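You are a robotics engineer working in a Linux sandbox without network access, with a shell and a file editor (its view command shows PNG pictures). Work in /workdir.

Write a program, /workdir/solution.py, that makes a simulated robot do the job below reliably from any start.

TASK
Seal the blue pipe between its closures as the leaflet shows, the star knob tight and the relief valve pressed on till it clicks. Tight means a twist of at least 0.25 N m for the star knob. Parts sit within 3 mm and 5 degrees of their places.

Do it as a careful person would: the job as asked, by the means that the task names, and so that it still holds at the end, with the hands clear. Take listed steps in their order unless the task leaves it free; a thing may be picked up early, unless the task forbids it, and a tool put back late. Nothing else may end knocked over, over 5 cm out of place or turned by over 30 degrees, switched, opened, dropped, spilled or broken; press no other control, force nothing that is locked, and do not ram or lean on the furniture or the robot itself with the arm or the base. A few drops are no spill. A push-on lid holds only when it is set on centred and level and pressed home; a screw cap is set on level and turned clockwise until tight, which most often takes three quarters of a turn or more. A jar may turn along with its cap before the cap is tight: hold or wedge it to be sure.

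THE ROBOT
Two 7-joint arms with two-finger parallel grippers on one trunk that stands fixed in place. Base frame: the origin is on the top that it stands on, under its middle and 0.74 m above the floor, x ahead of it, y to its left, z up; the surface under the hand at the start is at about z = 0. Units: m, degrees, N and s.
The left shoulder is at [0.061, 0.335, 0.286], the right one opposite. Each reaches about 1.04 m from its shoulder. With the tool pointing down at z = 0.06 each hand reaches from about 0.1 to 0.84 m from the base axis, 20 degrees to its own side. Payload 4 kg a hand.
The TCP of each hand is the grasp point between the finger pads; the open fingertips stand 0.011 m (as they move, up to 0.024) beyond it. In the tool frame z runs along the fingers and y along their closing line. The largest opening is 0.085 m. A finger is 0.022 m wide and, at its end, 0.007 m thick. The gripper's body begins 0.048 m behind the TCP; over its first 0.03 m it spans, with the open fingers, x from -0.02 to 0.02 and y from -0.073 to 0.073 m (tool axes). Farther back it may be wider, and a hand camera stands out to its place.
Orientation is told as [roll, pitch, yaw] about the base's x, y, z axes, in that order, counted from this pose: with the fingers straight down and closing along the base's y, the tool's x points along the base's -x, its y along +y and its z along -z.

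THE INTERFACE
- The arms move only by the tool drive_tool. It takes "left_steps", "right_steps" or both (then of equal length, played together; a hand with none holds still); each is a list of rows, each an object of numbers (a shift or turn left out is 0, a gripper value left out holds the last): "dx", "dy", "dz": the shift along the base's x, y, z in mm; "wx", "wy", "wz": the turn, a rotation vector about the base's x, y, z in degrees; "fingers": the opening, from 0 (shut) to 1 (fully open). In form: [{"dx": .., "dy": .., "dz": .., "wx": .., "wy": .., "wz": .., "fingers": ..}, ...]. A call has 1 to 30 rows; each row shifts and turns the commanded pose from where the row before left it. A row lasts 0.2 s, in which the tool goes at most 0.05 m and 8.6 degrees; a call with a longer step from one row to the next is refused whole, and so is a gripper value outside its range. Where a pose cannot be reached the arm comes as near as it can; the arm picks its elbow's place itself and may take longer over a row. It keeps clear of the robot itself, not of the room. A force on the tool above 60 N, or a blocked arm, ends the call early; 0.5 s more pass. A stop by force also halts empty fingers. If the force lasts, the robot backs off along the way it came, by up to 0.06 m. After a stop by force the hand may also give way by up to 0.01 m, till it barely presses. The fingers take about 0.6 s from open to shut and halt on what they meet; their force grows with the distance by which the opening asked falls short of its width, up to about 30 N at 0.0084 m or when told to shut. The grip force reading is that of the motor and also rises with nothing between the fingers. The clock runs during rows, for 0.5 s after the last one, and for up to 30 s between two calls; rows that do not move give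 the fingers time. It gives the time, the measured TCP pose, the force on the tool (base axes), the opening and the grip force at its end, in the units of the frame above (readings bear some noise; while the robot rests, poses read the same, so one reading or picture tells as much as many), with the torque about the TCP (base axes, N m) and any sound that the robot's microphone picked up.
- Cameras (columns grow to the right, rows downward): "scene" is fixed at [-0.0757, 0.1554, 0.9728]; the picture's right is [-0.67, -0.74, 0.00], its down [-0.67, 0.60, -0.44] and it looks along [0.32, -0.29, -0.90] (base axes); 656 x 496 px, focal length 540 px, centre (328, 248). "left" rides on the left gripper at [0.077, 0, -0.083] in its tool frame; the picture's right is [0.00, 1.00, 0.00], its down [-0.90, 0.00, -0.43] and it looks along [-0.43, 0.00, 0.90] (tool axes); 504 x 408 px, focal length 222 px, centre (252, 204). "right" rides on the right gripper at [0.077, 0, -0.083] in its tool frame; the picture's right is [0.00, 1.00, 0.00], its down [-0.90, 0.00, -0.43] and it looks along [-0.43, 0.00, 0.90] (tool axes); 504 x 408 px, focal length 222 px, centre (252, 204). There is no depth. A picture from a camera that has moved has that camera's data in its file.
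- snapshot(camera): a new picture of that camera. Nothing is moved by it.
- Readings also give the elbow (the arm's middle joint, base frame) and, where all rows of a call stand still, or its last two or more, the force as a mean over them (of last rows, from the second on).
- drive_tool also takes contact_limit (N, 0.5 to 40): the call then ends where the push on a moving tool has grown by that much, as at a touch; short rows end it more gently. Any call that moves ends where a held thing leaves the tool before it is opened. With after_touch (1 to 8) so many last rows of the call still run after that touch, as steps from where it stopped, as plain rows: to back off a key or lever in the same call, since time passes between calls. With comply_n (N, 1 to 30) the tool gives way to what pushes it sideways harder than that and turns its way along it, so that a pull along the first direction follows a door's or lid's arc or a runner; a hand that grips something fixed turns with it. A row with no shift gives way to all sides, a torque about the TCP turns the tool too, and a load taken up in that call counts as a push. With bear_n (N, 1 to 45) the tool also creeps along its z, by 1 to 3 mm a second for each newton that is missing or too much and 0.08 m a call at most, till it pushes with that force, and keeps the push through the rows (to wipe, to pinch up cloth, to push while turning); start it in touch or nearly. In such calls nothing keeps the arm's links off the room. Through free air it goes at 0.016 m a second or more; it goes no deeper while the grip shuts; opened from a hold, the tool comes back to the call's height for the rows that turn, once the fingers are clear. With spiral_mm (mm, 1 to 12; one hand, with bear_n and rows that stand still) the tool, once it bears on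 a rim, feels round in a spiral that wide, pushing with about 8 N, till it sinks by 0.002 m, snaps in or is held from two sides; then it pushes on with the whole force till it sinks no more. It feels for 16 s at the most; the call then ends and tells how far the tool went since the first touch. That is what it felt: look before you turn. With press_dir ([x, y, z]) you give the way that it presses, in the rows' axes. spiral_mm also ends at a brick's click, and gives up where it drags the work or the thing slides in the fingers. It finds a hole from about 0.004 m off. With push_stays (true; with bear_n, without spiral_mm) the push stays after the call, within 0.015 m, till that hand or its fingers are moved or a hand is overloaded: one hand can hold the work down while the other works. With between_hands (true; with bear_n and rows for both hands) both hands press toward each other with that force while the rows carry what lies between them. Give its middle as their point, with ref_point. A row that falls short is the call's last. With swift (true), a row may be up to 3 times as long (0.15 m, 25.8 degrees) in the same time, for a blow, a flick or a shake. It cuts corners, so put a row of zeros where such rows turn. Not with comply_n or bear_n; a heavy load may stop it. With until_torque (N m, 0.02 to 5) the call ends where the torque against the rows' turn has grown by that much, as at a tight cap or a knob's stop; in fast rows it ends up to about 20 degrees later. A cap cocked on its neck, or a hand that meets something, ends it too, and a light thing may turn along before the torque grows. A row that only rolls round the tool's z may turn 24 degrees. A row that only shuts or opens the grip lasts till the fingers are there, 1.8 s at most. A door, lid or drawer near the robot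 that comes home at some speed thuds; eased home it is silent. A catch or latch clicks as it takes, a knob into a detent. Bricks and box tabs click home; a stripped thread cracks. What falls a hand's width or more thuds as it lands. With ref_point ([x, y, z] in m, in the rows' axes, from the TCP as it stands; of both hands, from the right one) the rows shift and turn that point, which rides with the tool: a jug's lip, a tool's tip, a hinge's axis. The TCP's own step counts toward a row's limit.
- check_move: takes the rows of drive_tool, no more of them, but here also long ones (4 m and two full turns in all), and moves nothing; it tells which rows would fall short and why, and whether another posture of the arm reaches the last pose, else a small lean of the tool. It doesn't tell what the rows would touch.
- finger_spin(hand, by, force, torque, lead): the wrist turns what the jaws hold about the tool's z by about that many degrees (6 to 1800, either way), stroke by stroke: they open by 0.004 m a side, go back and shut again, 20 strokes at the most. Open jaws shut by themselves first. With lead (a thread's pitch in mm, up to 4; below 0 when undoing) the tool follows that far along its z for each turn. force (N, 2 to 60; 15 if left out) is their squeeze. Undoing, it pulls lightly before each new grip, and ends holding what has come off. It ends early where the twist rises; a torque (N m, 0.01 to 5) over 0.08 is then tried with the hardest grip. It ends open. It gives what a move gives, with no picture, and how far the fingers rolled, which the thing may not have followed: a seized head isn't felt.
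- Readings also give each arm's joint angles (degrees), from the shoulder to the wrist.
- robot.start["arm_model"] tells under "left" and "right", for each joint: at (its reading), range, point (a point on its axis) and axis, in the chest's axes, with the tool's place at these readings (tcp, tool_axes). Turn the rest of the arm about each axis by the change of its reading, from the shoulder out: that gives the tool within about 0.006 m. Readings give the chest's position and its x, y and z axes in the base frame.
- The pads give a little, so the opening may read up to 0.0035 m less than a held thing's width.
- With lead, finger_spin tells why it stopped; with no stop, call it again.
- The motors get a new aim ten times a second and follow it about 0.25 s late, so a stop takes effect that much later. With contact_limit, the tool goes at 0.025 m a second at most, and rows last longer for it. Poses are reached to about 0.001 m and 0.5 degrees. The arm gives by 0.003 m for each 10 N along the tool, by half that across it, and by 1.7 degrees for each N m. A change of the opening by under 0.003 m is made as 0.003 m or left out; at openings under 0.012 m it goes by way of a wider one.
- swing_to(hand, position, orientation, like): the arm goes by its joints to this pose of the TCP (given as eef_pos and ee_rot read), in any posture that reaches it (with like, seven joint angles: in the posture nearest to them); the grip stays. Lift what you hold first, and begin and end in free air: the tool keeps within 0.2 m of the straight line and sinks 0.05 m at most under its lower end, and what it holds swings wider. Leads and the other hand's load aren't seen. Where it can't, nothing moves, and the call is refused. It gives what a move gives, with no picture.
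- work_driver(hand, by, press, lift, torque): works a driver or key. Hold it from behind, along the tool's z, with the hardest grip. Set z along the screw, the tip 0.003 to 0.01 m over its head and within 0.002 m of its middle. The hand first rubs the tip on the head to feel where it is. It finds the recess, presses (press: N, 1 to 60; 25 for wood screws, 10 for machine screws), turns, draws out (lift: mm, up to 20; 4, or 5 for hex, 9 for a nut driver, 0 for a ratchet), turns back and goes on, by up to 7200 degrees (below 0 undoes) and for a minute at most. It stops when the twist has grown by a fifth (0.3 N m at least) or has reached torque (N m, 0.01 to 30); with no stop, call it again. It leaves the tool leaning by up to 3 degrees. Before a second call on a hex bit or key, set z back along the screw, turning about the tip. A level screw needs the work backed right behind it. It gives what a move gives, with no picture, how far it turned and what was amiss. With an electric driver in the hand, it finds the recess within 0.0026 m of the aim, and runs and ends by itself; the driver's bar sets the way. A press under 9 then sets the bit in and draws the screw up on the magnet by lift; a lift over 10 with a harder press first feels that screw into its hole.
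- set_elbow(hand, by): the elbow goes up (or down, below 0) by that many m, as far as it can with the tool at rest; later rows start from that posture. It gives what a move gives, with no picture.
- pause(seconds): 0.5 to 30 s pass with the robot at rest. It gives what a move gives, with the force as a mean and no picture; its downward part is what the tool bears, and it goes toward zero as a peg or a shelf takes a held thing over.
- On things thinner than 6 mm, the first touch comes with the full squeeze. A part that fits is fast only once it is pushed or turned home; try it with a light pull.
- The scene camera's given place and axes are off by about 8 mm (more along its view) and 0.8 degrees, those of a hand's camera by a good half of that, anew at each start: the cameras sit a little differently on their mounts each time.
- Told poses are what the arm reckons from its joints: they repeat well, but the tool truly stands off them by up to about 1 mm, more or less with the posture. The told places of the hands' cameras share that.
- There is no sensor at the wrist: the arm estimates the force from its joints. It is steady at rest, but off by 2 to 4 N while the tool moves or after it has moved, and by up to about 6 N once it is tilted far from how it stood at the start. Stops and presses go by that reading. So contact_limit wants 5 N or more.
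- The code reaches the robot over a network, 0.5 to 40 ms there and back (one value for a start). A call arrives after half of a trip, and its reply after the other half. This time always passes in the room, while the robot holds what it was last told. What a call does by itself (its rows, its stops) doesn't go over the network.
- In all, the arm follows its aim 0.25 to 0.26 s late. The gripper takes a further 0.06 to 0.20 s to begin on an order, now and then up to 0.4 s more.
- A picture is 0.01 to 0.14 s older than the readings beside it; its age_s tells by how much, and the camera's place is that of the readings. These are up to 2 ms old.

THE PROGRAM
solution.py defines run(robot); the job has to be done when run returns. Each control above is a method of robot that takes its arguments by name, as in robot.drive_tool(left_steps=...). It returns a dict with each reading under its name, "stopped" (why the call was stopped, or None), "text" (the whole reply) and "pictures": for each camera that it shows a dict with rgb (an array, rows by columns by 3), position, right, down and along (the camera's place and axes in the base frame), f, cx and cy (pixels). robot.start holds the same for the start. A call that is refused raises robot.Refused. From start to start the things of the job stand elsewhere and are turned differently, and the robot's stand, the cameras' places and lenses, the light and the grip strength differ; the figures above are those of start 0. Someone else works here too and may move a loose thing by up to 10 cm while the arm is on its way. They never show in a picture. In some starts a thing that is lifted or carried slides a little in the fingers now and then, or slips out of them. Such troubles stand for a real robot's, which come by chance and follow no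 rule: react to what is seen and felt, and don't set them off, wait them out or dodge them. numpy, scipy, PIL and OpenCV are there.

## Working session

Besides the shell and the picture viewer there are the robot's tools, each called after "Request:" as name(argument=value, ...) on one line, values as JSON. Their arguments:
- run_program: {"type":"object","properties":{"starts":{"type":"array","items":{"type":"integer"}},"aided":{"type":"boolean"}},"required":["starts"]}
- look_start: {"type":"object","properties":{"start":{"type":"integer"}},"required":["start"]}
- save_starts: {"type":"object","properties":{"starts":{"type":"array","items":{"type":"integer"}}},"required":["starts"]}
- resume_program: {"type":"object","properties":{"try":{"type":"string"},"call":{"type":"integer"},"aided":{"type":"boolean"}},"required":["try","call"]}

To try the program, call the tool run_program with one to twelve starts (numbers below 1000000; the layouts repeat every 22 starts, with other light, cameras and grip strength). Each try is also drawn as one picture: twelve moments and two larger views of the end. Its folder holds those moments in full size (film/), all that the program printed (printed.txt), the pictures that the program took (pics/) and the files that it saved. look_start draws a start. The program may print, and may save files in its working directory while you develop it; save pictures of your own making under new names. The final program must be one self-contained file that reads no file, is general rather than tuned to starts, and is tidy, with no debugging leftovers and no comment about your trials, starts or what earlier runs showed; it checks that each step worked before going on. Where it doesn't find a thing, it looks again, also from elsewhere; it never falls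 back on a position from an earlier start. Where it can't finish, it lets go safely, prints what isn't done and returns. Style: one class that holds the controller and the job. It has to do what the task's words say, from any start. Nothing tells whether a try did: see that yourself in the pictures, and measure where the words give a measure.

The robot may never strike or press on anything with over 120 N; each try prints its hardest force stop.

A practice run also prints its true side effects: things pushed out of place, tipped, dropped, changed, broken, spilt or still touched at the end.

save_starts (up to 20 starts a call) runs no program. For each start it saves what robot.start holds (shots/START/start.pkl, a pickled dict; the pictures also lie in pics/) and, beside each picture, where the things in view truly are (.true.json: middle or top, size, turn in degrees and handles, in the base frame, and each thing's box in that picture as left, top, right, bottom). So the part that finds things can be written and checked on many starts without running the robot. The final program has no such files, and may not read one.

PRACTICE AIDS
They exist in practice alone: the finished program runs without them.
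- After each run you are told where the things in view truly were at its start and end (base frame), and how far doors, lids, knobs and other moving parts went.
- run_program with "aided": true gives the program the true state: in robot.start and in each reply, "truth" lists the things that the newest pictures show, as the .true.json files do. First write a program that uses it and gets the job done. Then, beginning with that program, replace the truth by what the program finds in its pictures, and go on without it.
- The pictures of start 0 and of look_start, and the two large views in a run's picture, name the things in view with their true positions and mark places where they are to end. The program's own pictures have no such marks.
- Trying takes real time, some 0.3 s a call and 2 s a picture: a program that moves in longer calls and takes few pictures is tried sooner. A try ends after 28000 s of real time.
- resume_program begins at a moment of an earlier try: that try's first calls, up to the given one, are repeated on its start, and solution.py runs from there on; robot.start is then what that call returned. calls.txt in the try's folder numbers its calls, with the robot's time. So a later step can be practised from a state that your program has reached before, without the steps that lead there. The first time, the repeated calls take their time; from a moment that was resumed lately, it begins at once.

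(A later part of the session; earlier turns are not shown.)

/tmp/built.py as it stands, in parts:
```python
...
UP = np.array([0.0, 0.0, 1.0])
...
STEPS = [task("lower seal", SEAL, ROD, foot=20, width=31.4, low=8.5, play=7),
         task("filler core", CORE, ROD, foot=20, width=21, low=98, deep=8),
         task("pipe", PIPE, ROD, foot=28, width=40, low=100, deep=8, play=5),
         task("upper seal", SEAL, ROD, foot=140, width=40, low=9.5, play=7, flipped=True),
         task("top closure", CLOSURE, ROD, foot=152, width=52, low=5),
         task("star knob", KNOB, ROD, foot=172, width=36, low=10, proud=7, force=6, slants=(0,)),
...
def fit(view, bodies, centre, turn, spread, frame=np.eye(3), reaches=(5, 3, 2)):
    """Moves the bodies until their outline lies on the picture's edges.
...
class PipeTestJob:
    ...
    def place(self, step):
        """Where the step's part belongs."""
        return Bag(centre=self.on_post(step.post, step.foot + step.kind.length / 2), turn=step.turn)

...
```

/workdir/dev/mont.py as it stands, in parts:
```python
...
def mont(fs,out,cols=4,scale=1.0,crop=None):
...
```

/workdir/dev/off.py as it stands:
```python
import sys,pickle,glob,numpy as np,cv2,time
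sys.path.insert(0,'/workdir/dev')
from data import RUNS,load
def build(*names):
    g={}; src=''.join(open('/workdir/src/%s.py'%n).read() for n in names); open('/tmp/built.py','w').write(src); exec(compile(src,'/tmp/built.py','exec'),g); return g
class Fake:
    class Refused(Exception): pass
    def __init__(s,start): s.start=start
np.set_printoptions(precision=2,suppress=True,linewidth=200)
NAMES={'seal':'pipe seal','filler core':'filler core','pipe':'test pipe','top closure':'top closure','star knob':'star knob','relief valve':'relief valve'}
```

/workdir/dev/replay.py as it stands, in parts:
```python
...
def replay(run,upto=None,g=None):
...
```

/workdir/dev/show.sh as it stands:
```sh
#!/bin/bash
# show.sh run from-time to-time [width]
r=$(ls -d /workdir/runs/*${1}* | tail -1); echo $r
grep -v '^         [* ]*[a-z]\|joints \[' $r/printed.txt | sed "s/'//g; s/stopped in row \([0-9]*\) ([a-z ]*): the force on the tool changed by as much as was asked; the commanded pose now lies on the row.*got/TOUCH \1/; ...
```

```bash
cd /workdir; dev/show.sh 021_start15 66 165 240
```

```text
/workdir/runs/021_start15
 66.2 l drive 11x{dz: 18.59} -> [223.2 347.5 258.6] [0.0, -37.8, 164.8] F [-0.6, -0.3, -1.7] w 44.0 0.1 
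STEP filler core 66.2
 PLAN filler core [277.4 470.6 57. ] right cost 1.59 pick 0.15 drop 0.28 tilt 38 slant 38 [ 69.9 58.1 -0.1 58.5 -25.2 29.5 38.3]
 71.2 l swing_to dev7 -> [374.5 510.7 512.9] [1.4, 12.7, -143.9] F [0.1, -1.1, -1.4] w 44.0 0.0 
 71.9 r drive 1x{fingers: 1.0} -> [ 86.5 122.6 296. ] [0.1, 30.0, 6.7] F [1.4, -0.4, 0.8] w 85.3 0.0 
 75.5 r swing_to dev2 -> [301.4 325.3 467.6] [20.7, 31.2, -50.2] F [-2.4, 0.3, -0.4] w 85.3 0.1 
 78.3 r swing_to dev1 -> [278. 460.9 358.3] [-0.4, 38.1, -90.2] F [-1.9, 0.0, 0.7] w 85.3 0.1 
 LOOK 13 right 0.4s plate q0.78 s0.98 u2.1 [238. 347.6] yaw-6.7
 80.1 r drive 3x{dx: 1.03, dy: -3.0, dz: -28.9, wx: -0.03, wy: -0.1, wz: -0.02} -> [280. 451.3 271.1] [0.6, 37.9, -89.6] F [-2.5, -0.1, 0.2] w 85.3 0.0 
 LOOK 14 right 0.4s plate q0.80 s0.84 u2.0 [237.9 347.6] yaw-6.7
 81.6 r drive 1x{fingers: 0.46} -> [280.2 451.5 271.9] [0.6, 38.0, -89.6] F [-2.3, -0.4, 0.3] w 39.6 0.1 
 82.9 r drive 3x{dx: 0.34, dy: 0.16, dz: -26.77, wy: 0.16, wz: -0.01} -> [281.7 452.3 191. ] [0.0, 37.8, -89.9] F [-2.1, 0.6, 0.2] w 39.6 0.1 
 LOOK 15 right 0.2s noplate [(0.71, 0.19)]
 85.9 r drive 2x{dx: -0.33, dy: -0.18, dz: -29.7, wx: 0.1, wz: -0.05} {contact_limit: 12} -> [280.7 451.5 131.5] [-0.2, 38.1, -90.4] F [-2.4, 0.4, -0.7] w 39.6 0.1 
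 LOOK 16 right 0.2s noplate [(0.81, 0.09)]
 87.2 r drive 1x{fingers: 0.0} -> [280.4 452.4 132.4] [-0.2, 38.1, -90.4] F [-2.0, 0.7, 0.4] w 20.8 30.8 
 90.3 r drive 12x{dz: 19.39} -> [280.7 451.5 364.8] [-0.2, 38.1, -90.4] F [-1.2, -0.7, 0.4] w 20.8 30.8 
 LOOK 17 right 0.2s plate q0.71 s0.38 u5.4 [238.2 348.2] yaw-7.2 | HELD q[0.77, 0.76, 0.76, 0.69, 0.77, 0.19, 0.29] s0.69 d[0.1 0. 0.1] r[-0. 0. -0.] now
 92.0 l swing_to dev1 -> [312.8 475.2 598.7] [2.9, 27.5, -143.4] F [1.1, -2.4, 0.2] w 44.0 0.1 
 93.6 r swing_to dev0 -> [261.5 408.2 360.2] [-0.2, 35.7, -78.7] F [-1.4, 1.6, -1.6] w 20.8 30.6 
 95.0 r swing_to dev2 -> [242.5 369.6 361.9] [-0.1, 36.1, -68.2] F [-0.4, 0.1, -0.4] w 20.8 31.0 
 96.4 r swing_to dev2 -> [220. 341.5 359.5] [0.1, 38.1, -60.2] F [-1.1, 0.6, -0.1] w 20.8 31.0 
 LOOK 18 right 0.3s noplate [(0.65, 0.29)] | HELD q[0.68, 0.71, 0.66, 0.61, 0.69, 0.2, 0.2] s0.71 d[-0.1 0. -0. ] r[-0. -0. -0.] now
 99.0 r drive 9x{dx: -0.04, dy: 0.03, dz: -4.45, wx: -0.01} {contact_limit: 8} -> [219.1 341.6 319.1] [0.0, 38.1, -60.2] F [-0.7, 1.0, 0.2] w 20.8 30.7 
 foot 194.7 (rest 20.0)
 LOOK 19 right 0.3s plate q0.71 s0.38 u4.6 [237.9 347.1] yaw-6.4 | HELD q[0.68, 0.69, 0.69, 0.59, 0.69, 0.17, 0.19] s0.71 d[-0.1 -0.1 -0. ] r[-0. -0. -0.] now
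 105.8 r drive 30x{dx: 0.02, dz: -4.99} {contact_limit: 8} -> [219.7 341.4 168.2] [0.0, 38.1, -60.2] F [-0.9, 1.7, 0.8] w 20.8 30.6 
 foot 43.8 (rest 20.0)
 LOOK 20 right 0.3s plate q0.77 s0.48 u2.4 [237.7 347.3] yaw-6.5 | HELD q[0.58, 0.5, 0.43, 0.47, 0.29, 0.59, 0.31] s0.69 d[ 0.2 -0.1 0.2] r[-0. 0. -0.] now
 107.8 r drive 6x{dz: -4.8} {contact_limit: 10} -> [220.5 342. 144.6] [0.0, 38.3, -60.2] F [-0.3, -1.2, 5.6] w 20.8 30.8 
 foot 20.2 (rest 20.0)
 109.2 r drive 1x{fingers: 0.39} -> [220.4 341.8 144.4] [0.0, 38.3, -60.3] F [-0.3, 0.2, 0.1] w 32.8 0.1 
 LOOK 21 right 0.2s plate q0.62 s0.57 u1.8 [237.6 347.3] yaw-6.7
 SEAT filler core foot 32.6 (rest 20.0, home 20.0) q0.71 s1.00 [-0.1 0.5] tilt 1 
 110.3 r drive 1x{fingers: 0.46} -> [220.4 341.8 144.5] [0.0, 38.3, -60.3] F [-0.5, 0.2, 0.2] w 38.8 0.1 
 LOOK 22 right 0.2s plate q0.63 s0.56 u1.9 [237.6 347.2] yaw-6.7
 SEAT filler core foot 34.3 (rest 20.0, home 20.0) q0.69 s1.00 [-0.1 0.5] tilt 1 
 112.8 r drive 9x{dx: 0.01, dz: 4.82, wx: -0.03, wy: -0.02} {contact_limit: 8} -> [219.5 341.5 183.4] [0.0, 37.8, -60.3] F [-2.0, 1.0, -0.7] w 38.8 0.0 
 LOOK 23 right 0.2s plate q0.67 s0.56 u2.2 [238. 347.1] yaw-6.7
 SEAT filler core foot 28.8 (rest 20.0, home 20.0) q0.60 s1.00 [-0.1 -0. ] tilt 0 
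 115.0 r drive 7x{dx: 0.2, dy: -0.04, dz: -4.43, wx: 0.02, wy: 0.01} {contact_limit: 8} -> [221.2 342. 152.4] [-0.1, 37.8, -60.3] F [-1.7, 0.1, 0.5] w 38.8 0.1 
 115.7 r drive 1x{dx: -0.29, dy: -0.79, dz: -0.04, wx: 0.21, wy: 0.03, wz: -0.06} -> [220.8 340.6 152.2] [-0.1, 37.8, -60.3] F [-1.1, 0.6, 0.1] w 38.8 0.0 
 117.0 r drive 1x{fingers: 0.0} -> [220.9 340.6 152.3] [-0.1, 37.8, -60.3] F [-1.1, 0.6, 0.3] w 20.8 30.7 
 118.3 r drive 4x{dz: 3.75} -> [220.5 340.6 167.6] [0.0, 37.8, -60.3] F [-2.0, 0.8, -0.6] w 20.8 30.5 
 LOOK 24 right 0.3s plate q0.79 s0.50 u2.3 [237.9 347.4] yaw-6.5 | HELD q[0.34, 0.67, 0.59, 0.46, 0.64, 0.32, 0.42] s0.71 d[0.4 0.4 1.5] r[ 0. -0.1 0. ] now
 LOOK 25 right 0.3s plate q0.78 s0.50 u2.3 [237.8 347.3] yaw-6.5 | HELD q[0.32, 0.69, 0.59, 0.46, 0.66, 0.32, 0.52] s0.71 d[0.4 0.4 1.5] r[ 0. -0.1 0. ] now
 120.7 r drive 6x{dz: -4.84} {contact_limit: 10} -> [221.1 341.3 152.4] [-0.1, 37.9, -60.2] F [-1.3, 0.3, 0.8] w 20.8 30.8 ["TOUCH 6"]
 foot 28.9 (rest 20.0)
 121.8 r drive 3x{dz: 4.0} -> [220.6 340.8 164.3] [-0.1, 38.0, -60.2] F [-1.6, 1.1, -1.1] w 20.8 30.7 
 LOOK 26 right 0.3s plate q0.78 s0.50 u2.3 [237.9 347.3] yaw-6.5 | HELD q[0.34, 0.72, 0.58, 0.48, 0.76, 0.35, 0.72] s0.69 d[0.4 0.5 1.4] r[ 0. -0.1 0. ] now
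 123.8 r drive 6x{dz: -4.3} {contact_limit: 10} -> [221.1 341. 152.3] [-0.1, 37.9, -60.3] F [-1.7, -0.2, 1.6] w 20.8 31.0 ["TOUCH 6"]
 foot 28.8 (rest 20.0)
 124.9 r drive 3x{dz: 4.0} -> [220.9 340.9 164.1] [-0.1, 38.0, -60.2] F [-1.2, 0.2, -1.5] w 20.8 30.7 
 LOOK 27 right 0.3s plate q0.78 s0.50 u2.3 [237.9 347.5] yaw-6.4 | HELD q[0.34, 0.7, 0.59, 0.48, 0.73, 0.3, 0.73] s0.71 d[0.4 0.4 1.4] r[ 0. -0.1 0. ] now
 126.9 r drive 6x{dz: -4.27} {contact_limit: 10} -> [220.8 341.1 152.3] [-0.1, 38.0, -60.2] F [-1.3, 0.8, 0.0] w 20.8 30.7 ["TOUCH 6"]
 foot 28.8 (rest 20.0)
 128.0 r drive 3x{dz: 4.0} -> [220.8 340.8 164.9] [0.0, 38.0, -60.2] F [-0.9, -0.1, -1.2] w 20.8 31.6 
 LOOK 28 right 0.4s plate q0.78 s0.50 u2.3 [238.1 347.5] yaw-6.5 | HELD q[0.33, 0.73, 0.6, 0.48, 0.74, 0.33, 0.25] s0.71 d[0.4 0.4 1.5] r[ 0. -0.1 0. ] now
 130.1 r drive 6x{dz: -4.4} {contact_limit: 10} -> [220.9 341.1 152.2] [0.0, 37.9, -60.2] F [-2.4, 1.2, 2.1] w 20.8 30.5 ["TOUCH 6"]
 foot 28.7 (rest 20.0)
 131.2 r drive 3x{dz: 4.0} -> [220.7 340.8 164.2] [-0.1, 38.0, -60.2] F [-1.5, 2.1, -0.6] w 20.8 31.0 
 LOOK 29 right 0.3s plate q0.78 s0.50 u2.3 [237.9 347.3] yaw-6.4 | HELD q[0.34, 0.72, 0.6, 0.49, 0.79, 0.29, 0.73] s0.71 d[0.4 0.5 1.4] r[ 0. -0.1 0. ] now
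 133.2 r drive 6x{dz: -4.28} {contact_limit: 10} -> [221.5 341. 152.3] [-0.1, 37.9, -60.2] F [-1.8, 0.4, 0.7] w 20.8 30.4 ["TOUCH 6"]
 foot 28.8 (rest 20.0)
 134.3 r drive 3x{dz: 4.0} -> [220.9 340.7 164.1] [0.0, 38.0, -60.2] F [-1.0, 0.6, -0.9] w 20.8 31.1 
 LOOK 30 right 0.3s plate q0.78 s0.50 u2.3 [238. 347.4] yaw-6.5 | HELD q[0.34, 0.73, 0.64, 0.47, 0.74, 0.34, 0.41] s0.71 d[0.5 0.4 1.4] r[ 0. -0.1 0. ] now
 136.3 r drive 6x{dz: -4.27} {contact_limit: 10} -> [221.1 341. 152.1] [0.0, 37.9, -60.2] F [-0.4, -0.1, 1.1] w 20.8 31.3 ["TOUCH 6"]
 foot 28.6 (rest 20.0)
 137.4 r drive 3x{dz: 4.0} -> [221. 341. 164.] [0.0, 38.0, -60.2] F [-0.2, 0.0, -1.3] w 20.8 31.0 
 LOOK 31 right 0.3s plate q0.78 s0.50 u2.3 [238. 347.6] yaw-6.5 | HELD q[0.33, 0.73, 0.64, 0.47, 0.76, 0.3, 0.3] s0.71 d[0.4 0.3 1.5] r[ 0. -0.1 0. ] now
 139.4 r drive 6x{dz: -4.25} {contact_limit: 10} -> [221.2 341.1 152.2] [0.0, 37.9, -60.2] F [0.3, 0.4, 1.3] w 20.8 30.7 ["TOUCH 6"]
 foot 28.7 (rest 20.0)
 140.5 r drive 3x{dz: 4.0} -> [221.2 340.8 164.7] [0.0, 38.0, -60.2] F [-0.8, 0.6, -0.8] w 20.8 30.8 
 LOOK 32 right 0.4s plate q0.78 s0.50 u2.3 [238.1 347.5] yaw-6.5 | HELD q[0.32, 0.73, 0.62, 0.46, 0.69, 0.34, 0.37] s0.69 d[0.5 0.3 1.5] r[ 0. -0.1 0. ] now
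 142.5 r drive 6x{dz: -4.37} {contact_limit: 10} -> [221.5 341.2 152.2] [0.0, 37.9, -60.2] F [-0.5, 0.1, 3.2] w 20.8 31.0 ["TOUCH 6"]
 foot 28.7 (rest 20.0)
 143.6 r drive 3x{dz: 4.0} -> [221.2 340.7 164.7] [0.0, 38.0, -60.2] F [-0.3, 1.5, 0.4] w 20.8 30.9 
Setback: the filler core does not go into its place
 144.7 l drive 1x{fingers: 0.68} -> [313.5 475.2 598.2] [2.9, 27.4, -143.4] F [1.1, -2.5, 0.0] w 58.0 0.0 
 147.2 r drive 10x{dz: 19.99} -> [220.2 340.4 364.1] [-0.1, 37.9, -60.2] F [-1.8, 1.6, -1.4] w 20.8 31.0 
 LOOK 33 scene 0.5s plate q0.80 s0.95 u23.3 [230.5 348.9] yaw-6.6
STEP filler core 147.2
 148.6 l swing_to dev1 -> [313.4 475.5 598.2] [2.9, 27.4, -144.0] F [1.6, -1.8, -0.6] w 58.0 0.0 
 149.5 r swing_to dev2 -> [221.8 340.8 358.2] [-0.1, 38.0, -60.3] F [-2.5, 1.1, 0.6] w 20.8 31.1 
 LOOK 34 right 0.3s plate q0.68 s0.29 u6.5 [237.3 346.2] yaw-7.4 | HELD q[0.68, 0.74, 0.73, 0.7, 0.41, 0.17, 0.16] s0.69 d[-0. 0.2 0. ] r[0. 0. 0.] now
 151.9 r drive 8x{dx: -0.04, dy: 0.01, dz: -4.96, wy: -0.01} {contact_limit: 8} -> [221.4 340.5 318.3] [-0.1, 38.0, -60.3] F [-0.5, 0.6, 0.4] w 20.8 30.8 
 foot 194.8 (rest 20.0)
 LOOK 35 right 0.3s plate q0.74 s0.40 u4.4 [238. 347.4] yaw-6.5 | HELD q[0.72, 0.78, 0.81, 0.76, 0.44, 0.72, 0.16] s0.73 d[-5. 0.2 6.1] r[0. 0. 0.] ADOPT now
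 158.5 r drive 29x{dz: -4.89} {contact_limit: 8} -> [221.5 340.5 175.9] [-0.1, 38.0, -60.3] F [-3.0, 0.5, -0.4] w 20.8 30.3 
 foot 44.5 (rest 20.0)
 LOOK 36 right 0.4s plate q0.78 s0.49 u2.4 [238.1 347.2] yaw-6.5 | HELD q[0.43, 0.57, 0.46, 0.39, 0.7, 0.34, 0.64] s0.74 d[-2. -0.1 -4.6] r[ 0.2 -6.3 0.2] ADOPT now
 161.0 r drive 7x{dz: -4.56} {contact_limit: 10} -> [221.3 341.2 152.3] [0.0, 37.9, -60.2] F [-2.7, 0.0, 1.0] w 20.8 30.6 ["TOUCH 7"]
 foot 23.3 (rest 20.0)
 162.1 r drive 1x{fingers: 0.39} -> [221.3 341.2 152.2] [0.0, 37.9, -60.2] F [-3.1, 0.3, 0.1] w 32.8 0.2 
 LOOK 37 right 0.2s plate q0.68 s0.57 u1.9 [237.7 347.5] yaw-6.7
 SEAT filler core foot 21.8 (rest 20.0, home 20.0) q0.65 s1.00 [-0.1 -0.2] tilt 1 
 164.1 r drive 6x{dz: 17.84} -> [221.3 341.1 258.2] [0.0, 37.8, -60.2] F [-1.7, 0.4, -1.5] w 32.8 0.0 
STEP pipe 164.1
 PLAN pipe [129.3 632.3 60. ] left cost 1.61 pick 0.10 drop 0.82 tilt 15 slant 15 [-65.3 23.2 0. 119.3 15.4 48.3 38.9]
```

```bash
cd /workdir; ls runs/021_start15/pics | head -60 | tr '\n' ' '; cat dev/replay.py; cat dev/mont.py
```

```text
000_left.json 000_left.png 000_right.json 000_right.png 000_scene.json 000_scene.png 005_right.json 005_right.png 010_right.json 010_right.png 013_left.json 013_left.png 018_left.json 018_left.png 021_left.json 021_left.png 024_left.json 024_left.png 027_left.json 027_left.png 030_left.json 030_left.png 034_left.json 034_left.png 036_left.json 036_left.png 039_left.json 039_left.png 044_left.json 044_left.png 053_right.json 053_right.png 055_right.json 055_right.png 058_right.json 058_right.png 061_right.json 061_right.png 064_right.json 064_right.png 070_right.json 070_right.png 073_right.json 073_right.png 076_right.json 076_right.png 079_right.json 079_right.png 081_right.json 081_right.png 084_right.json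 084_right.png 089_right.json 089_right.png 090_right.json 090_right.png 094_right.json 094_right.png 097_right.json 097_right.png from off import *
def replay(run,upto=None,g=None):
    L=pickle.load(open(run+'/log.pkl','rb')); fs=sorted(glob.glob(run+'/pics/*.png'))
    fs=[run+'/pics/000_%s.png'%c for c in('scene','left','right')]+[f for f in fs if '/000_' not in f]
    assert len(fs)==len(L['log']),(len(fs),len(L['log']))
    job=g['PipeTestJob'](Fake(L['start'])); Bag=g['Bag']
    for e,f in zip(L['log'],fs):
        e['file']=f; e['pic']['rgb']=cv2.imread(f)[...,::-1].copy(); job.state=e['state']; job.seated=g['STEPS'][:e['seated']]
        h=e['held']
        job.held=h and Bag(hand=h['hand'],centre=h['centre'],turn=h['turn'],step=g['STEPS'][e['seated']],kind=g['STEPS'][e['seated']].kind,width=job.width(h['hand']))
        if h: job.loose=[t for t in job.loose if not(t.kind is job.held.kind and np.linalg.norm((t.centre-job.position(h['hand']))[:2])<.04)]
        v=job.look(e['cam'],e['pic'])
        yield job,e,v
        if e['n']==upto: return
import sys,glob
from PIL import Image,ImageDraw
def mont(fs,out,cols=4,scale=1.0,crop=None):
    ims=[Image.open(f).convert('RGB') for f in fs]
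    if crop: ims=[i.crop(crop) for i in ims]
    w=int(max(i.size[0] for i in ims)*scale);h=int(max(i.size[1] for i in ims)*scale)
    W=Image.new('RGB',(w*cols,h*((len(ims)+cols-1)//cols)))
    for i,(im,f) in enumerate(zip(ims,fs)):
        im=im.resize((int(im.size[0]*scale),int(im.size[1]*scale)),Image.LANCZOS)
        ImageDraw.Draw(im).text((3,3),f.split('/')[-1],fill=(255,0,255))
        W.paste(im,((i%cols)*w,(i//cols)*h))
    W.save(out)
if __name__=='__main__':
    mont(sys.argv[4:],sys.argv[1],int(sys.argv[2]),float(sys.argv[3]))
```

```bash
cd /workdir/dev; cat off.py; cat > mt.py <<'E'
import sys,glob
from mont import mont
# mt.py run:look,look ...
fs=[]
for a in sys.argv[2:]:
    r,l=a.split(':'); run=glob.glob('/workdir/runs/*'+r)[-1]
    f=[x for x in sorted(glob.glob(run+'/pics/*.png')) if '/000_' not in x]
    fs+=[f[int(n)-1] for n in l.split(',')]
mont(fs,'/workdir/pics/t.png',min(len(fs),3),float(sys.argv[1]))
E
python3 mt.py 1.2 021_start19:5,6,11 021_start15:20,21,23
```

```text
import sys,pickle,glob,numpy as np,cv2,time
sys.path.insert(0,'/workdir/dev')
from data import RUNS,load
def build(*names):
    g={}; src=''.join(open('/workdir/src/%s.py'%n).read() for n in names); open('/tmp/built.py','w').write(src); exec(compile(src,'/tmp/built.py','exec'),g); return g
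class Fake:
    class Refused(Exception): pass
    def __init__(s,start): s.start=start
np.set_printoptions(precision=2,suppress=True,linewidth=200)
NAMES={'seal':'pipe seal','filler core':'filler core','pipe':'test pipe','top closure':'top closure','star knob':'star knob','relief valve':'relief valve'}
```

View /workdir/pics/t.png

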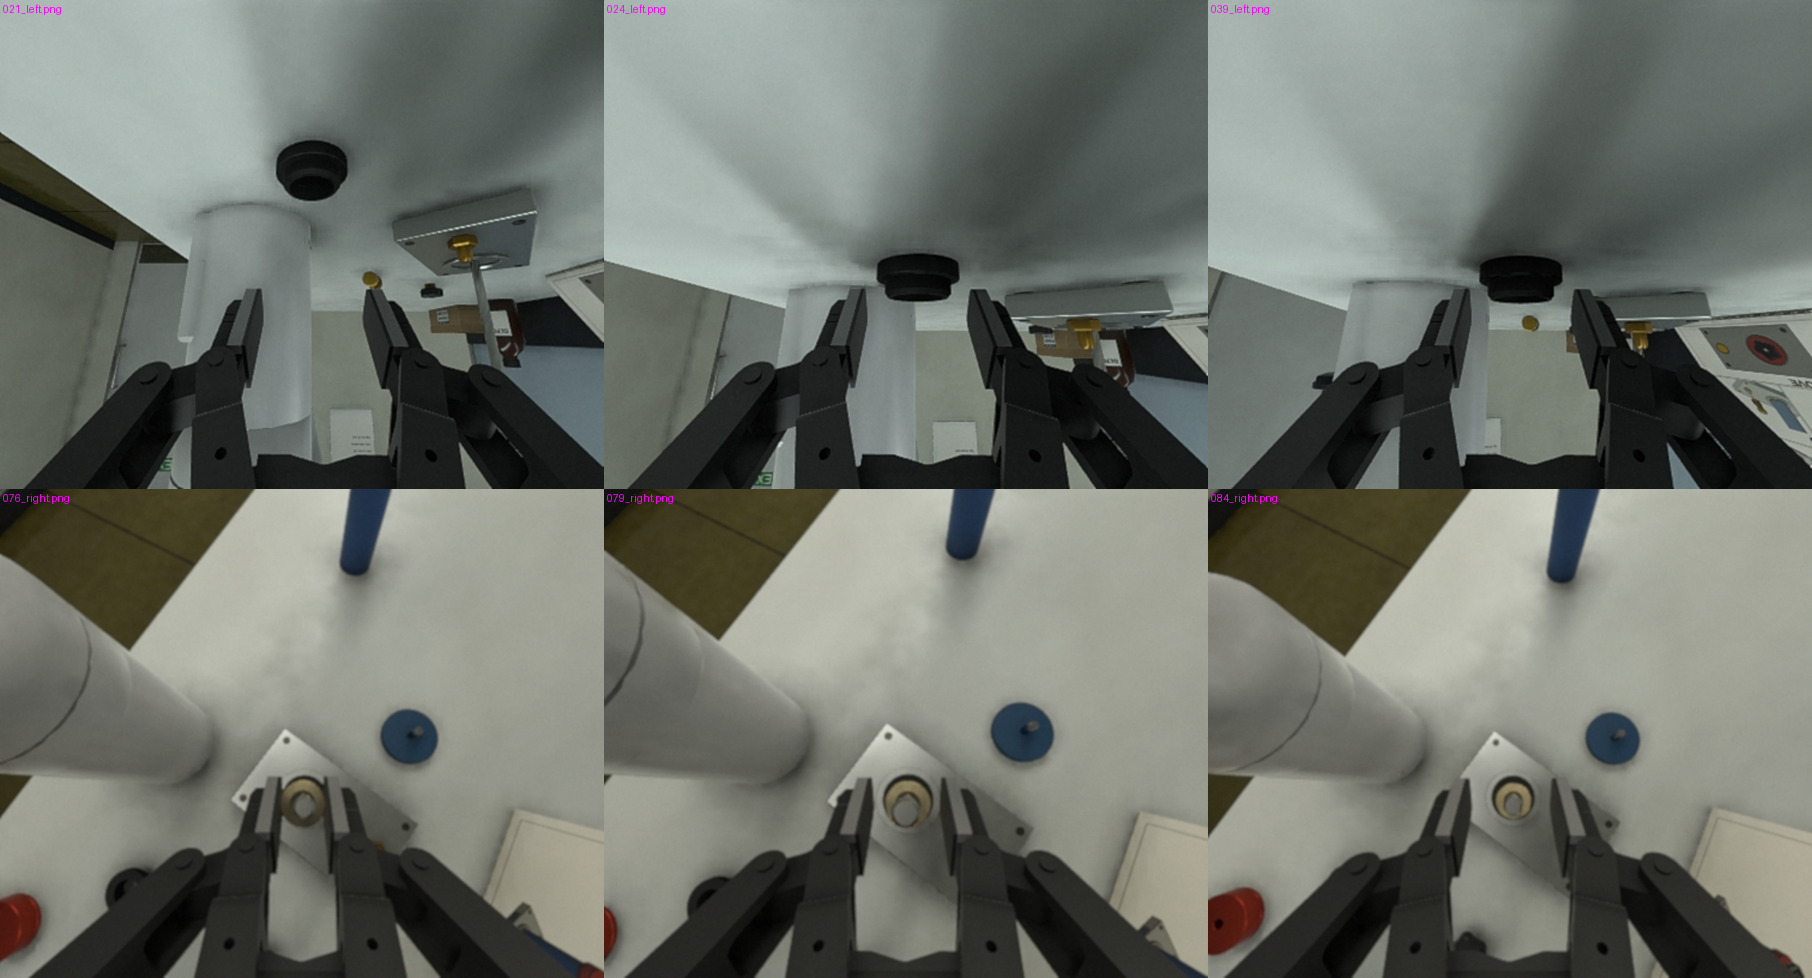

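```bash
cd /workdir/dev; cat > i1.py <<'E'
import sys
from replay import *
g=build('a_head','b_robot','c_see','d_move','e_job'); globals().update({k:v for k,v in g.items() if not k.startswith('__')})
run=glob.glob('/workdir/runs/*'+sys.argv[1])[-1]; looks=[int(x) for x in sys.argv[2:]]
for job,e,v in replay(run,max(looks),g):
    if e['n'] in looks:
        step=STEPS[e['seated']-1]; place=job.place(step); play=0
        print(e['n'],step.name,'cam offset',1000*(v.origin-place.centre))
        for lift in (0,.004,.008,.012,.016):
            for zs in (0.005,0.0005):
                f=fit(v,step.kind.bodies,place.centre+lift*UP,place.turn,[0.0007]*2+[zs,.02,.02,0])
                print('   lift %d zs %.1f -> %.1f q%.2f s%.2f'%(1000*lift,1000*zs,1000*(f.centre-place.centre)[2],f.quality,f.shown),end='')
            print()
E
python3 i1.py 021_start15 21 22 23 37
```

```text
21 filler core cam offset [ -1.21   4.35 183.15]
   lift 0 zs 5.0 -> 2.6 q0.47 s1.00   lift 0 zs 0.5 -> 0.1 q0.50 s1.00
   lift 4 zs 5.0 -> 11.8 q0.72 s1.00   lift 4 zs 0.5 -> 4.0 q0.46 s1.00
   lift 8 zs 5.0 -> 12.6 q0.71 s1.00   lift 8 zs 0.5 -> 8.2 q0.68 s1.00
   lift 12 zs 5.0 -> 13.5 q0.69 s1.00   lift 12 zs 0.5 -> 12.1 q0.70 s1.00
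   lift 16 zs 5.0 -> 14.2 q0.70 s1.00   lift 16 zs 0.5 -> 15.9 q0.68 s1.00
22 filler core cam offset [ -1.2    4.4  183.25]
   lift 0 zs 5.0 -> 2.2 q0.52 s1.00   lift 0 zs 0.5 -> 0.1 q0.50 s1.00
   lift 4 zs 5.0 -> 4.1 q0.46 s1.00   lift 4 zs 0.5 -> 4.0 q0.49 s1.00
   lift 8 zs 5.0 -> 5.3 q0.47 s1.00   lift 8 zs 0.5 -> 7.9 q0.45 s1.00
   lift 12 zs 5.0 -> 13.6 q0.72 s1.00   lift 12 zs 0.5 -> 12.1 q0.70 s1.00
   lift 16 zs 5.0 -> 14.3 q0.69 s1.00   lift 16 zs 0.5 -> 15.9 q0.70 s1.00
23 filler core cam offset [ -3.04   5.04 222.03]
   lift 0 zs 5.0 -> 4.6 q0.58 s1.00   lift 0 zs 0.5 -> 0.1 q0.54 s1.00
   lift 4 zs 5.0 -> 6.5 q0.59 s1.00   lift 4 zs 0.5 -> 4.0 q0.56 s1.00
   lift 8 zs 5.0 -> 8.8 q0.60 s1.00   lift 8 zs 0.5 -> 8.0 q0.59 s1.00
   lift 12 zs 5.0 -> 10.7 q0.61 s1.00   lift 12 zs 0.5 -> 12.0 q0.60 s1.00
   lift 16 zs 5.0 -> 12.6 q0.60 s1.00   lift 16 zs 0.5 -> 15.9 q0.60 s1.00
37 filler core cam offset [ -0.82   4.15 190.85]
   lift 0 zs 5.0 -> 1.8 q0.65 s1.00   lift 0 zs 0.5 -> 0.1 q0.64 s1.00
   lift 4 zs 5.0 -> 3.3 q0.58 s1.00   lift 4 zs 0.5 -> 4.0 q0.57 s1.00
   lift 8 zs 5.0 -> 4.6 q0.57 s1.00   lift 8 zs 0.5 -> 7.9 q0.52 s1.00
   lift 12 zs 5.0 -> 5.7 q0.56 s1.00   lift 12 zs 0.5 -> 11.9 q0.30 s1.00
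   lift 16 zs 5.0 -> 7.0 q0.52 s1.00   lift 16 zs 0.5 -> 16.0 q0.71 s1.00
```

```bash
cd /workdir; sed -n '/STEP top closure 190/,/STEP star knob/p' runs/021_start9/printed.txt | grep -v "joints \[" | cut -c1-260 | head -50; grep -n -B14 "something is in the way" runs/020_start9/printed.txt | cut -c1-260 | head -70
```

```text
STEP top closure 190.2
  PLAN top closure [ 165.2 -265.8   10. ] left cost 1.32 pick 0.20 drop 0.16 tilt 30 slant 30 [ 65.7  52.5  -0.   88.8 -49.3  38.1 -71.1]
    193.2 r swing_to dev1 -> [ 283.  -550.5  369.2] [0.1, 0.0, -96.8] F [0.2, 0.0, -0.1] w 85.1 0.1 
    194.3 l drive 1x{'fingers': 1.0}  -> [195.  -16.8 255.9] [0.3, -0.2, -135.2] F [-0.3, 0.1, 1.1] w 85.1 0.0 
    196.9 l swing_to dev1 -> [ 167.5 -263.8  263.1] [0.1, -30.1, -135.1] F [0.8, 0.8, 1.1] w 85.1 0.1 
   LOOK 42 left 0.2s noplate [(0.0, 0.0)]
         peg[276. 179.] p0 q0.94 l0.15 u1.8 | valve[ 329. -145.] p89 q0.90 l0.15 u1.6 | knob[ 183. -167.] p0 q0.86 l0.15 u2.3 | *closure[ 165. -265.] p0 q0.68 l0.15 u1.3 e[ 0.4 -0.4 -0. ]
    198.5 l drive 4x{'dx': 0.05, 'dy': 0.17, 'dz': -23.74, 'wx': 0.03, 'wz': 0.01}  -> [ 168.  -262.8  168.1] [0.1, -30.2, -135.1] F [-0.4, 0.3, 1.2] w 85.1 0.0 
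   LOOK 43 left 0.1s noplate [(0.0, 0.0)]
         peg[276. 179.] p0 q0.94 l0.15 u1.8 | valve[ 329. -145.] p89 q0.90 l0.15 u1.6 | knob[ 183. -167.] p0 q0.86 l0.15 u2.3 | *closure[ 165. -265.] p0 q0.75 l0.15 u1.0 e[ 0.1 -0.4 -0. ]
    199.8 l drive 1x{'fingers': 0.82}  -> [ 168.  -262.6  167.9] [0.1, -30.1, -135.1] F [-0.2, 0.1, 0.8] w 70.0 0.1 
    200.9 l drive 3x{'dx': -0.2, 'dy': -0.17, 'dz': -26.59, 'wx': 0.04, 'wz': 0.02}  -> [ 167.5 -263.3   88.5] [-0.2, -30.0, -135.0] F [0.8, 0.1, 1.6] w 70.0 0.1 
   LOOK 44 left 0.1s noplate [(0.0, 0.0)]
         peg[276. 179.] p0 q0.94 l0.15 u1.8 | valve[ 329. -145.] p89 q0.90 l0.15 u1.6 | *closure[ 165. -266.] p0 q0.81 l0.15 u0.9 e[-0.1 -0.5 -0. ] | *knob[ 183. -167.] p0 q0.52 l0.15 u1.8 e[-0.3 -0.2 -0.5]
    204.2 l drive 3x{'dx': -0.11, 'dy': 0.02, 'dz': -20.12, 'wx': -0.04, 'wy': -0.04, 'wz': 0.03} {'contact_limit': 12} -> [ 167.9 -263.7   38.8] [-0.7, -30.1, -134.9] F [0.8, 1.2, 2.7] w 70.3 1.5 ["stopped in row 3 (left hand): the force on the tool changed b
Setback: stopped in row 3 (left hand): the force on the tool changed by as much as was asked; the commanded pose now lies on the row's line, as far along as the tool got
    206.9 l drive 11x{'dz': 19.55}  -> [ 167.5 -262.5  253.2] [0.0, -29.6, -134.7] F [0.6, -0.5, 0.5] w 70.0 0.0 
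   LOOK 45 scene 0.3s plate q0.73 s0.94 u32.2 [194.4 -38.9] yaw-72.7 e[-6.6 -1.9 -0.5]
         peg[276. 179.] p0 q0.94 l0.15 u1.8 | valve[ 329. -145.] p89 q0.90 l0.15 u1.6 | closure[ 165. -266.] p0 q0.81 l0.15 u0.9 | *closure[ 126. -219.] p0 q0.91 l0.15 u28.4 e[-4.5 -2.6 -0. ] | knob[ 183. -167.] p0 q0.52 l0.15 u1.8
STEP top closure 206.9
  PLAN top closure [ 164.9 -265.5   10. ] right cost 3.44 pick 1.68 drop 0.18 tilt 55 slant 55 [-43.6  62.1 -27.4 128.8   3.2  44.4 149.7]
    210.1 l swing_to dev1 -> [ 115.7 -211.   332.2] [3.6, -24.3, -149.3] F [0.8, -0.6, 0.0] w 70.0 0.1 
    212.2 l swing_to dev1 -> [ 58.5 -32.1 512.2] [12.8, -0.8, -176.0] F [0.0, -0.7, 0.3] w 70.0 0.1 
    212.9 r drive 1x{'fingers': 1.0}  -> [ 283.  -550.5  369.3] [0.1, 0.0, -96.8] F [0.3, 0.3, -0.1] w 85.1 0.0 
    215.5 r swing_to dev0 -> [ 173.3 -273.6  261.1] [0.2, 55.0, -45.1] F [0.3, 0.7, 0.9] w 85.1 0.0 
   LOOK 46 right 0.4s plate q0.76 s0.69 u3.2 [199.2 -35.6] yaw-73.6 e[-1.8  1.4 -0.5]
         peg[276. 179.] p0 q0.94 l0.15 u1.8 | valve[ 329. -145.] p89 q0.90 l0.15 u1.6 | *knob[ 181. -165.] p0 q0.89 l0.15 u1.6 e[-1.6  1.6 -0.5] | *closure[ 127. -213.] p0 q0.71 l0.15 u1.6 e[-2.9  2.7 -0. ]
Setback: the top closure is not where it was
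   LOOK 47 scene 0.3s plate q0.73 s0.93 u32.4 [194.4 -39. ] yaw-72.6 e[-6.6 -2.  -0.5]
         peg[276. 179.] p0 q0.94 l0.15 u1.8 | valve[ 329. -145.] p89 q0.90 l0.15 u1.6 | knob[ 181. -165.] p0 q0.89 l0.15 u1.6 | closure[ 127. -213.] p0 q0.71 l0.15 u1.6
STEP top closure 215.5
  PLAN top closure [ 127.1 -213.3   10. ] left cost 1.42 pick 0.50 drop 0.22 tilt 15 slant 15 [  57.3   55.2  -31.    84.9   14.4   44.7 -101.5]
    220.7 r swing_to dev0 -> [ 313.8 -478.4  265. ] [0.0, 29.1, -67.7] F [1.1, 0.5, -0.3] w 85.1 0.1 
    222.8 r swing_to dev1 -> [ 290.6 -726.6  371.9] [-0.2, 0.0, -90.0] F [0.4, 0.0, 0.2] w 85.1 0.0 
    223.9 l drive 1x{'fingers': 1.0}  -> [ 58.6 -32.7 511.5] [12.6, -0.8, -175.9] F [0.5, -0.4, 0.2] w 85.1 0.0 
    226.4 l swing_to dev1 -> [ 125.9 -211.4  266.1] [0.2, -14.4, -165.6] F [-1.1, 0.2, 0.6] w 85.1 0.2 
    227.2 l swing_to dev2 -> [ 126.6 -213.2  262.8] [0.0, -15.1, -165.0] F [-0.8, 0.7, 0.8] w 85.1 0.0 
   LOOK 48 left 0.2s plate q0.86 s0.23 u6.8 [200.6 -37.4] yaw-73.3 e[-0.4 -0.4 -0.5]
         peg[276. 179.] p0 q0.94 l0.15 u1.8 | valve[ 329. -145.] p89 q0.90 l0.15 u1.6 | *knob[ 182. -167.] p0 q0.88 l0.15 u1.3 e[-0.6 -0.2 -0.5] | *closure[ 127. -216.] p0 q0.52 l0.15 u1.4 e[-2.9 -0.5 -0. ]
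    228.8 l drive 4x{'dy': -0.85, 'dz': -23.82, 'wx': 0.01, 'wy': -0.02}  -> [ 126.3 -216.6  167.9] [0.0, -15.1, -165.1] F [-0.3, -0.7, 2.1] w 85.1 0.1 
   LOOK 49 left 0.2s noplate [(0.76, 0.12)]
         peg[276. 179.] p0 q0.94 l0.15 u1.8 | valve[ 329. -145.] p89 q0.90 l0.15 u1.6 | *knob[ 183. -167.] p0 q0.77 l0.15 u0.9 e[-0.4  0.1 -0.5] | *closure[ 129. -216.] p0 q0.65 l0.15 u1.0 e[-0.5  0.2 -0. ]
    230.1 l drive 1x{'fingers': 0.82}  -> [ 126.5 -216.3  167.4] [0.0, -15.1, -165.0] F [-0.3, 0.1, 1.3] w 70.0 0.0 
    231.2 l drive 3x{'dx': 0.82, 'dy': 0.13, 'dz': -26.63, 'wx': 0.01, 'wy': -0.03}  -> [ 129.4 -216.4   87.5] [-0.1, -15.1, -165.0] F [-0.4, -0.6, 0.6] w 70.0 0.1 
   LOOK 50 left 0.2s noplate [(0.59, 0.07)]
         peg[276. 179.] p0 q0.94 l0.15 u1.8 | valve[ 329. -145.] p89 q0.90 l0.15 u1.6 | *closure[ 129. -216.] p0 q0.78 l0.15 u0.8 e[-0.6  0.   0. ] | *knob[ 183. -167.] p0 q0.67 l0.15 u0.6 e[-0.1 -0.1 -0.5]
    234.3 l drive 2x{'dx': -0.23, 'dy': 0.14, 'dz': -29.99, 'wx': -0.03, 'wy': -0.06, 'wz': 0.01} {'contact_limit': 12} -> [ 128.9 -216.    27.4] [0.0, -15.1, -165.0] F [0.0, 0.4, 1.3] w 70.0 0.1 
   LOOK 51 left 0.2s noplate [(0.33, 0.0)]
         peg[276. 179.] p0 q0.94 l0.15 u1.8 | valve[ 329. -145.] p89 q0.90 l0.15 u1.6 | *closure[ 129. -216.] p0 q0.78 l0.15 u0.8 e[-1.1  0.   0. ] | *knob[ 183. -167.] p0 q0.65 l0.15 u0.4 e[-0.5  0.1 -0.5]
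    236.2 l drive 1x{'fingers': 0.0}  -> [ 128.3 -215.9   27.2] [0.1, -14.5, -165.0] F [1.5, 0.3, 0.3] w 52.2 31.1 
216-      foot 139.3 (rest 140.0)
217-    217.2 l drive 1x{'fingers': 0.61}  -> [195.5 -16.3 172.1] [-0.1, 0.2, -165.1] F [0.3, 0.3, 0.7] w 52.2 0.0 
218-   LOOK 46 left 0.2s plate q0.74 s0.93 u1.2 [201.  -37.8] yaw-73.1 e[-0.  -0.8 -0.5]
219-         *knob[ 183. -167.] p0 q0.93 l0.15 u1.6 e[ 0.2 -0.4 -0.5] | closure[ 165. -266.] p0 q0.87 l0.15 u1.5 | *valve[ 329. -146.] p90 q0.85 l0.15 u1.4 e[ 1.2 -0.6  0.2] T90 | *peg[275. 179.] p0 q0.82 l0.15 u1.9
220-      SEAT upper seal foot 140.2 (rest 140.0, home 140.0) q0.65 s1.00 [-0.2  0.1] tilt 1  e[0.3 0.4 0.2]
221-    219.0 l drive 5x{'dz': 16.87}  -> [194.7 -16.4 256.8] [-0.1, 0.2, -165.1] F [-0.9, 0.5, -0.1] w 52.2 0.1 
222-STEP top closure 219.0
223-  PLAN top closure [ 165.4 -265.5   10. ] left cost 0.95 pick 0.16 drop 0.16 tilt 15 slant 15 [  74.4   50.9   -0.    84.8  -18.7   35.2 -120. ]
224-    221.8 r swing_to dev6 -> [ 330.2 -172.4  369.7] [0.1, 0.2, 154.6] F [1.0, -0.3, 0.2] w 52.2 0.0 
225-    222.7 l drive 1x{'fingers': 1.0}  -> [194.7 -16.4 256.8] [-0.1, 0.2, -165.1] F [-1.0, 0.7, 0.1] w 85.1 0.1 
226-    225.0 l swing_to dev2 -> [ 140.  -194.8  283.1] [1.1, -10.7, -138.5] F [0.4, 0.1, 0.5] w 85.1 0.1 
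227-    226.5 l swing_to dev1 -> [ 165.  -266.4  262.7] [-0.3, -15.0, -120.0] F [-0.2, 0.2, -0.6] w 85.1 0.1 
228-   LOOK 47 left 0.2s noplate [(0.0, 0.0)]
229-         knob[ 183. -167.] p0 q0.93 l0.15 u1.6 | valve[ 329. -146.] p90 q0.85 l0.15 u1.4 | peg[275. 179.] p0 q0.82 l0.15 u1.9 | *closure[ 165. -265.] p0 q0.77 l0.15 u1.4 e[ 0.3  0.1 -0. ]
230:Setback: something is in the way of the left hand
```

```bash
cd /workdir; cat dev/r2.py; sed -n 230,250p runs/020_start9/printed.txt | cut -c1-220; cat dev/p1.py
```

```text
from replay import *
G=build('a_head','b_robot','c_see','d_move','e_job'); globals().update(G)
np.set_printoptions(precision=1,suppress=True,linewidth=200)
for job,e,v in replay('/workdir/runs/020_start11',upto=48,g=G): pass
hand='left'; thing=job.believed(KNOB)[0]
path,room=job.track(job.arms[hand],job.joints(hand)[None],np.array([0,0,-.235]))
print(room); print(1000*job.gaps(hand,path[0],.054,job.surroundings(thing)))
c,r=job.balls(hand,path[0],.054); o,s=job.body_of('right')
d=np.linalg.norm(c[:,:,None]-o,axis=-1)-r[:,None]-s; print(np.unravel_index(d.argmin(),d.shape),d.min(),np.degrees(job.joints('right')))
Setback: something is in the way of the left hand
    227.7 r drive 1x{'fingers': 0.68}  -> [ 330.7 -172.6  369.4] [0.1, 0.0, 154.4] F [1.2, 0.0, 0.3] w 58.1 0.0 
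   LOOK 48 scene 0.3s plate q0.74 s0.94 u32.2 [194.5 -38.9] yaw-72.7 e[-6.5 -1.9 -0.5]
         knob[ 183. -167.] p0 q0.93 l0.15 u1.6 | valve[ 329. -146.] p90 q0.85 l0.15 u1.4 | peg[275. 179.] p0 q0.82 l0.15 u1.9 | closure[ 165. -265.] p0 q0.77 l0.15 u1.4
STEP top closure 227.7
  PLAN top closure [ 165.3 -264.9   10. ] left cost 0.80 pick 0.15 drop 0.16 tilt 15 slant 15 [  74.4   50.8   -0.    84.9  -18.7   35.1 -119.9]
    231.2 r swing_to dev13 -> [ 361.9 -248.2  369.2] [0.0, -0.3, 139.2] F [-0.3, 1.6, 0.2] w 58.1 0.1 
    231.9 l drive 1x{'fingers': 1.0}  -> [ 165.  -266.1  262.8] [-0.2, -15.1, -120.1] F [-0.3, 0.1, -0.7] w 85.1 0.1 
    232.7 l swing_to dev1 -> [ 165.  -265.3  262.8] [-0.2, -15.1, -120.1] F [0.1, -0.4, 0.3] w 85.1 0.1 
   LOOK 49 left 0.3s noplate [(0.0, 0.0)]
         valve[ 329. -146.] p90 q0.85 l0.15 u1.4 | peg[275. 179.] p0 q0.82 l0.15 u1.9 | *knob[ 183. -167.] p0 q0.78 l0.15 u2.0 e[-0.2  0.2 -0.5] | *closure[ 165. -265.] p0 q0.77 l0.15 u1.4 e[ 0.2 -0.  -0. ]
    234.3 l drive 4x{'dy': -0.04, 'dz': -23.82, 'wy': -0.05, 'wz': 0.04}  -> [ 164.5 -264.7  167.1] [-0.1, -15.0, -119.7] F [0.5, 1.0, 2.0] w 85.1 0.1 
   LOOK 50 left 0.2s noplate [(0.0, 0.0)]
         valve[ 329. -146.] p90 q0.85 l0.15 u1.4 | peg[275. 179.] p0 q0.82 l0.15 u1.9 | *closure[ 165. -265.] p0 q0.70 l0.15 u1.0 e[ 0.1 -0.2 -0. ] | *knob[ 182. -167.] p0 q0.65 l0.15 u1.7 e[-0.6 -0.  -0.5]
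    235.7 l drive 1x{'fingers': 0.82}  -> [ 165.4 -265.4  167. ] [0.0, -14.9, -119.7] F [0.6, 0.3, 0.7] w 70.0 0.0 
    236.9 l drive 3x{'dx': -0.2, 'dy': -0.07, 'dz': -26.49, 'wx': -0.03, 'wy': 0.02, 'wz': -0.1}  -> [ 164.7 -266.3   88.6] [0.2, -14.9, -120.2] F [-0.1, 0.6, 1.2] w 70.0 0.0 
   LOOK 51 left 0.2s noplate [(0.0, 0.0)]
         valve[ 329. -146.] p90 q0.85 l0.15 u1.4 | peg[275. 179.] p0 q0.82 l0.15 u1.9 | *closure[ 165. -266.] p0 q0.77 l0.15 u0.8 e[-0.  -0.8  0. ] | *knob[ 182. -167.] p0 q0.48 l0.15 u1.4 e[-1.1 -0.4 -0.5]
    240.1 l drive 3x{'dy': 0.01, 'dz': -20.36, 'wy': 0.07, 'wz': 0.05} {'contact_limit': 12} -> [ 164.5 -265.4   26.5] [0.2, -14.9, -120.2] F [0.1, 0.2, 1.3] w 70.0 0.1 
   LOOK 52 left 0.1s noplate [(0.0, 0.0)]
         valve[ 329. -146.] p90 q0.85 l0.15 u1.4 | peg[275. 179.] p0 q0.82 l0.15 u1.9 | *closure[ 165. -266.] p0 q0.77 l0.15 u0.8 e[ 0.1 -0.6  0. ] | *knob[ 183. -167.] p0 q0.44 l0.15 u1.2 e[-0.2 -0.2 -0.5]
from off import *
globals().update(build('a_head','b_robot','c_see','d_move','e_job'))
for run in RUNS:
    L=load(run); job=PipeTestJob(Fake(L['start']))
    for e in L['log']:
        job.state=e['state']; job.look(e['cam'],e['pic'])
    out=[]; t=time.time()
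    for step in STEPS:
        plans=[job.plan(step,x,job.place(step).centre,step.slants) for x in job.believed(step.kind)] if job.plate else []
        r=min(filter(None,plans),key=lambda p:p.cost,default=None)
        out.append('NONE%d'%len(plans) if not r else '%s %.1f %d/%d'%(r.hold.hand[0],r.cost,round(angle_between(r.pick.rotation[:,2],-UP))*np.sign(r.pick.rotation[2,0]),round(angle_between(r.drop.rotation[:,2],-UP))*np.sign(r.drop.rotation[2,0])))
        if r: job.loose=[x for x in job.loose if x is not r.thing]
        job.seated.append(step)
    print(L['n'],' | '.join(out),'%.1fs'%(time.time()-t),flush=True)
```

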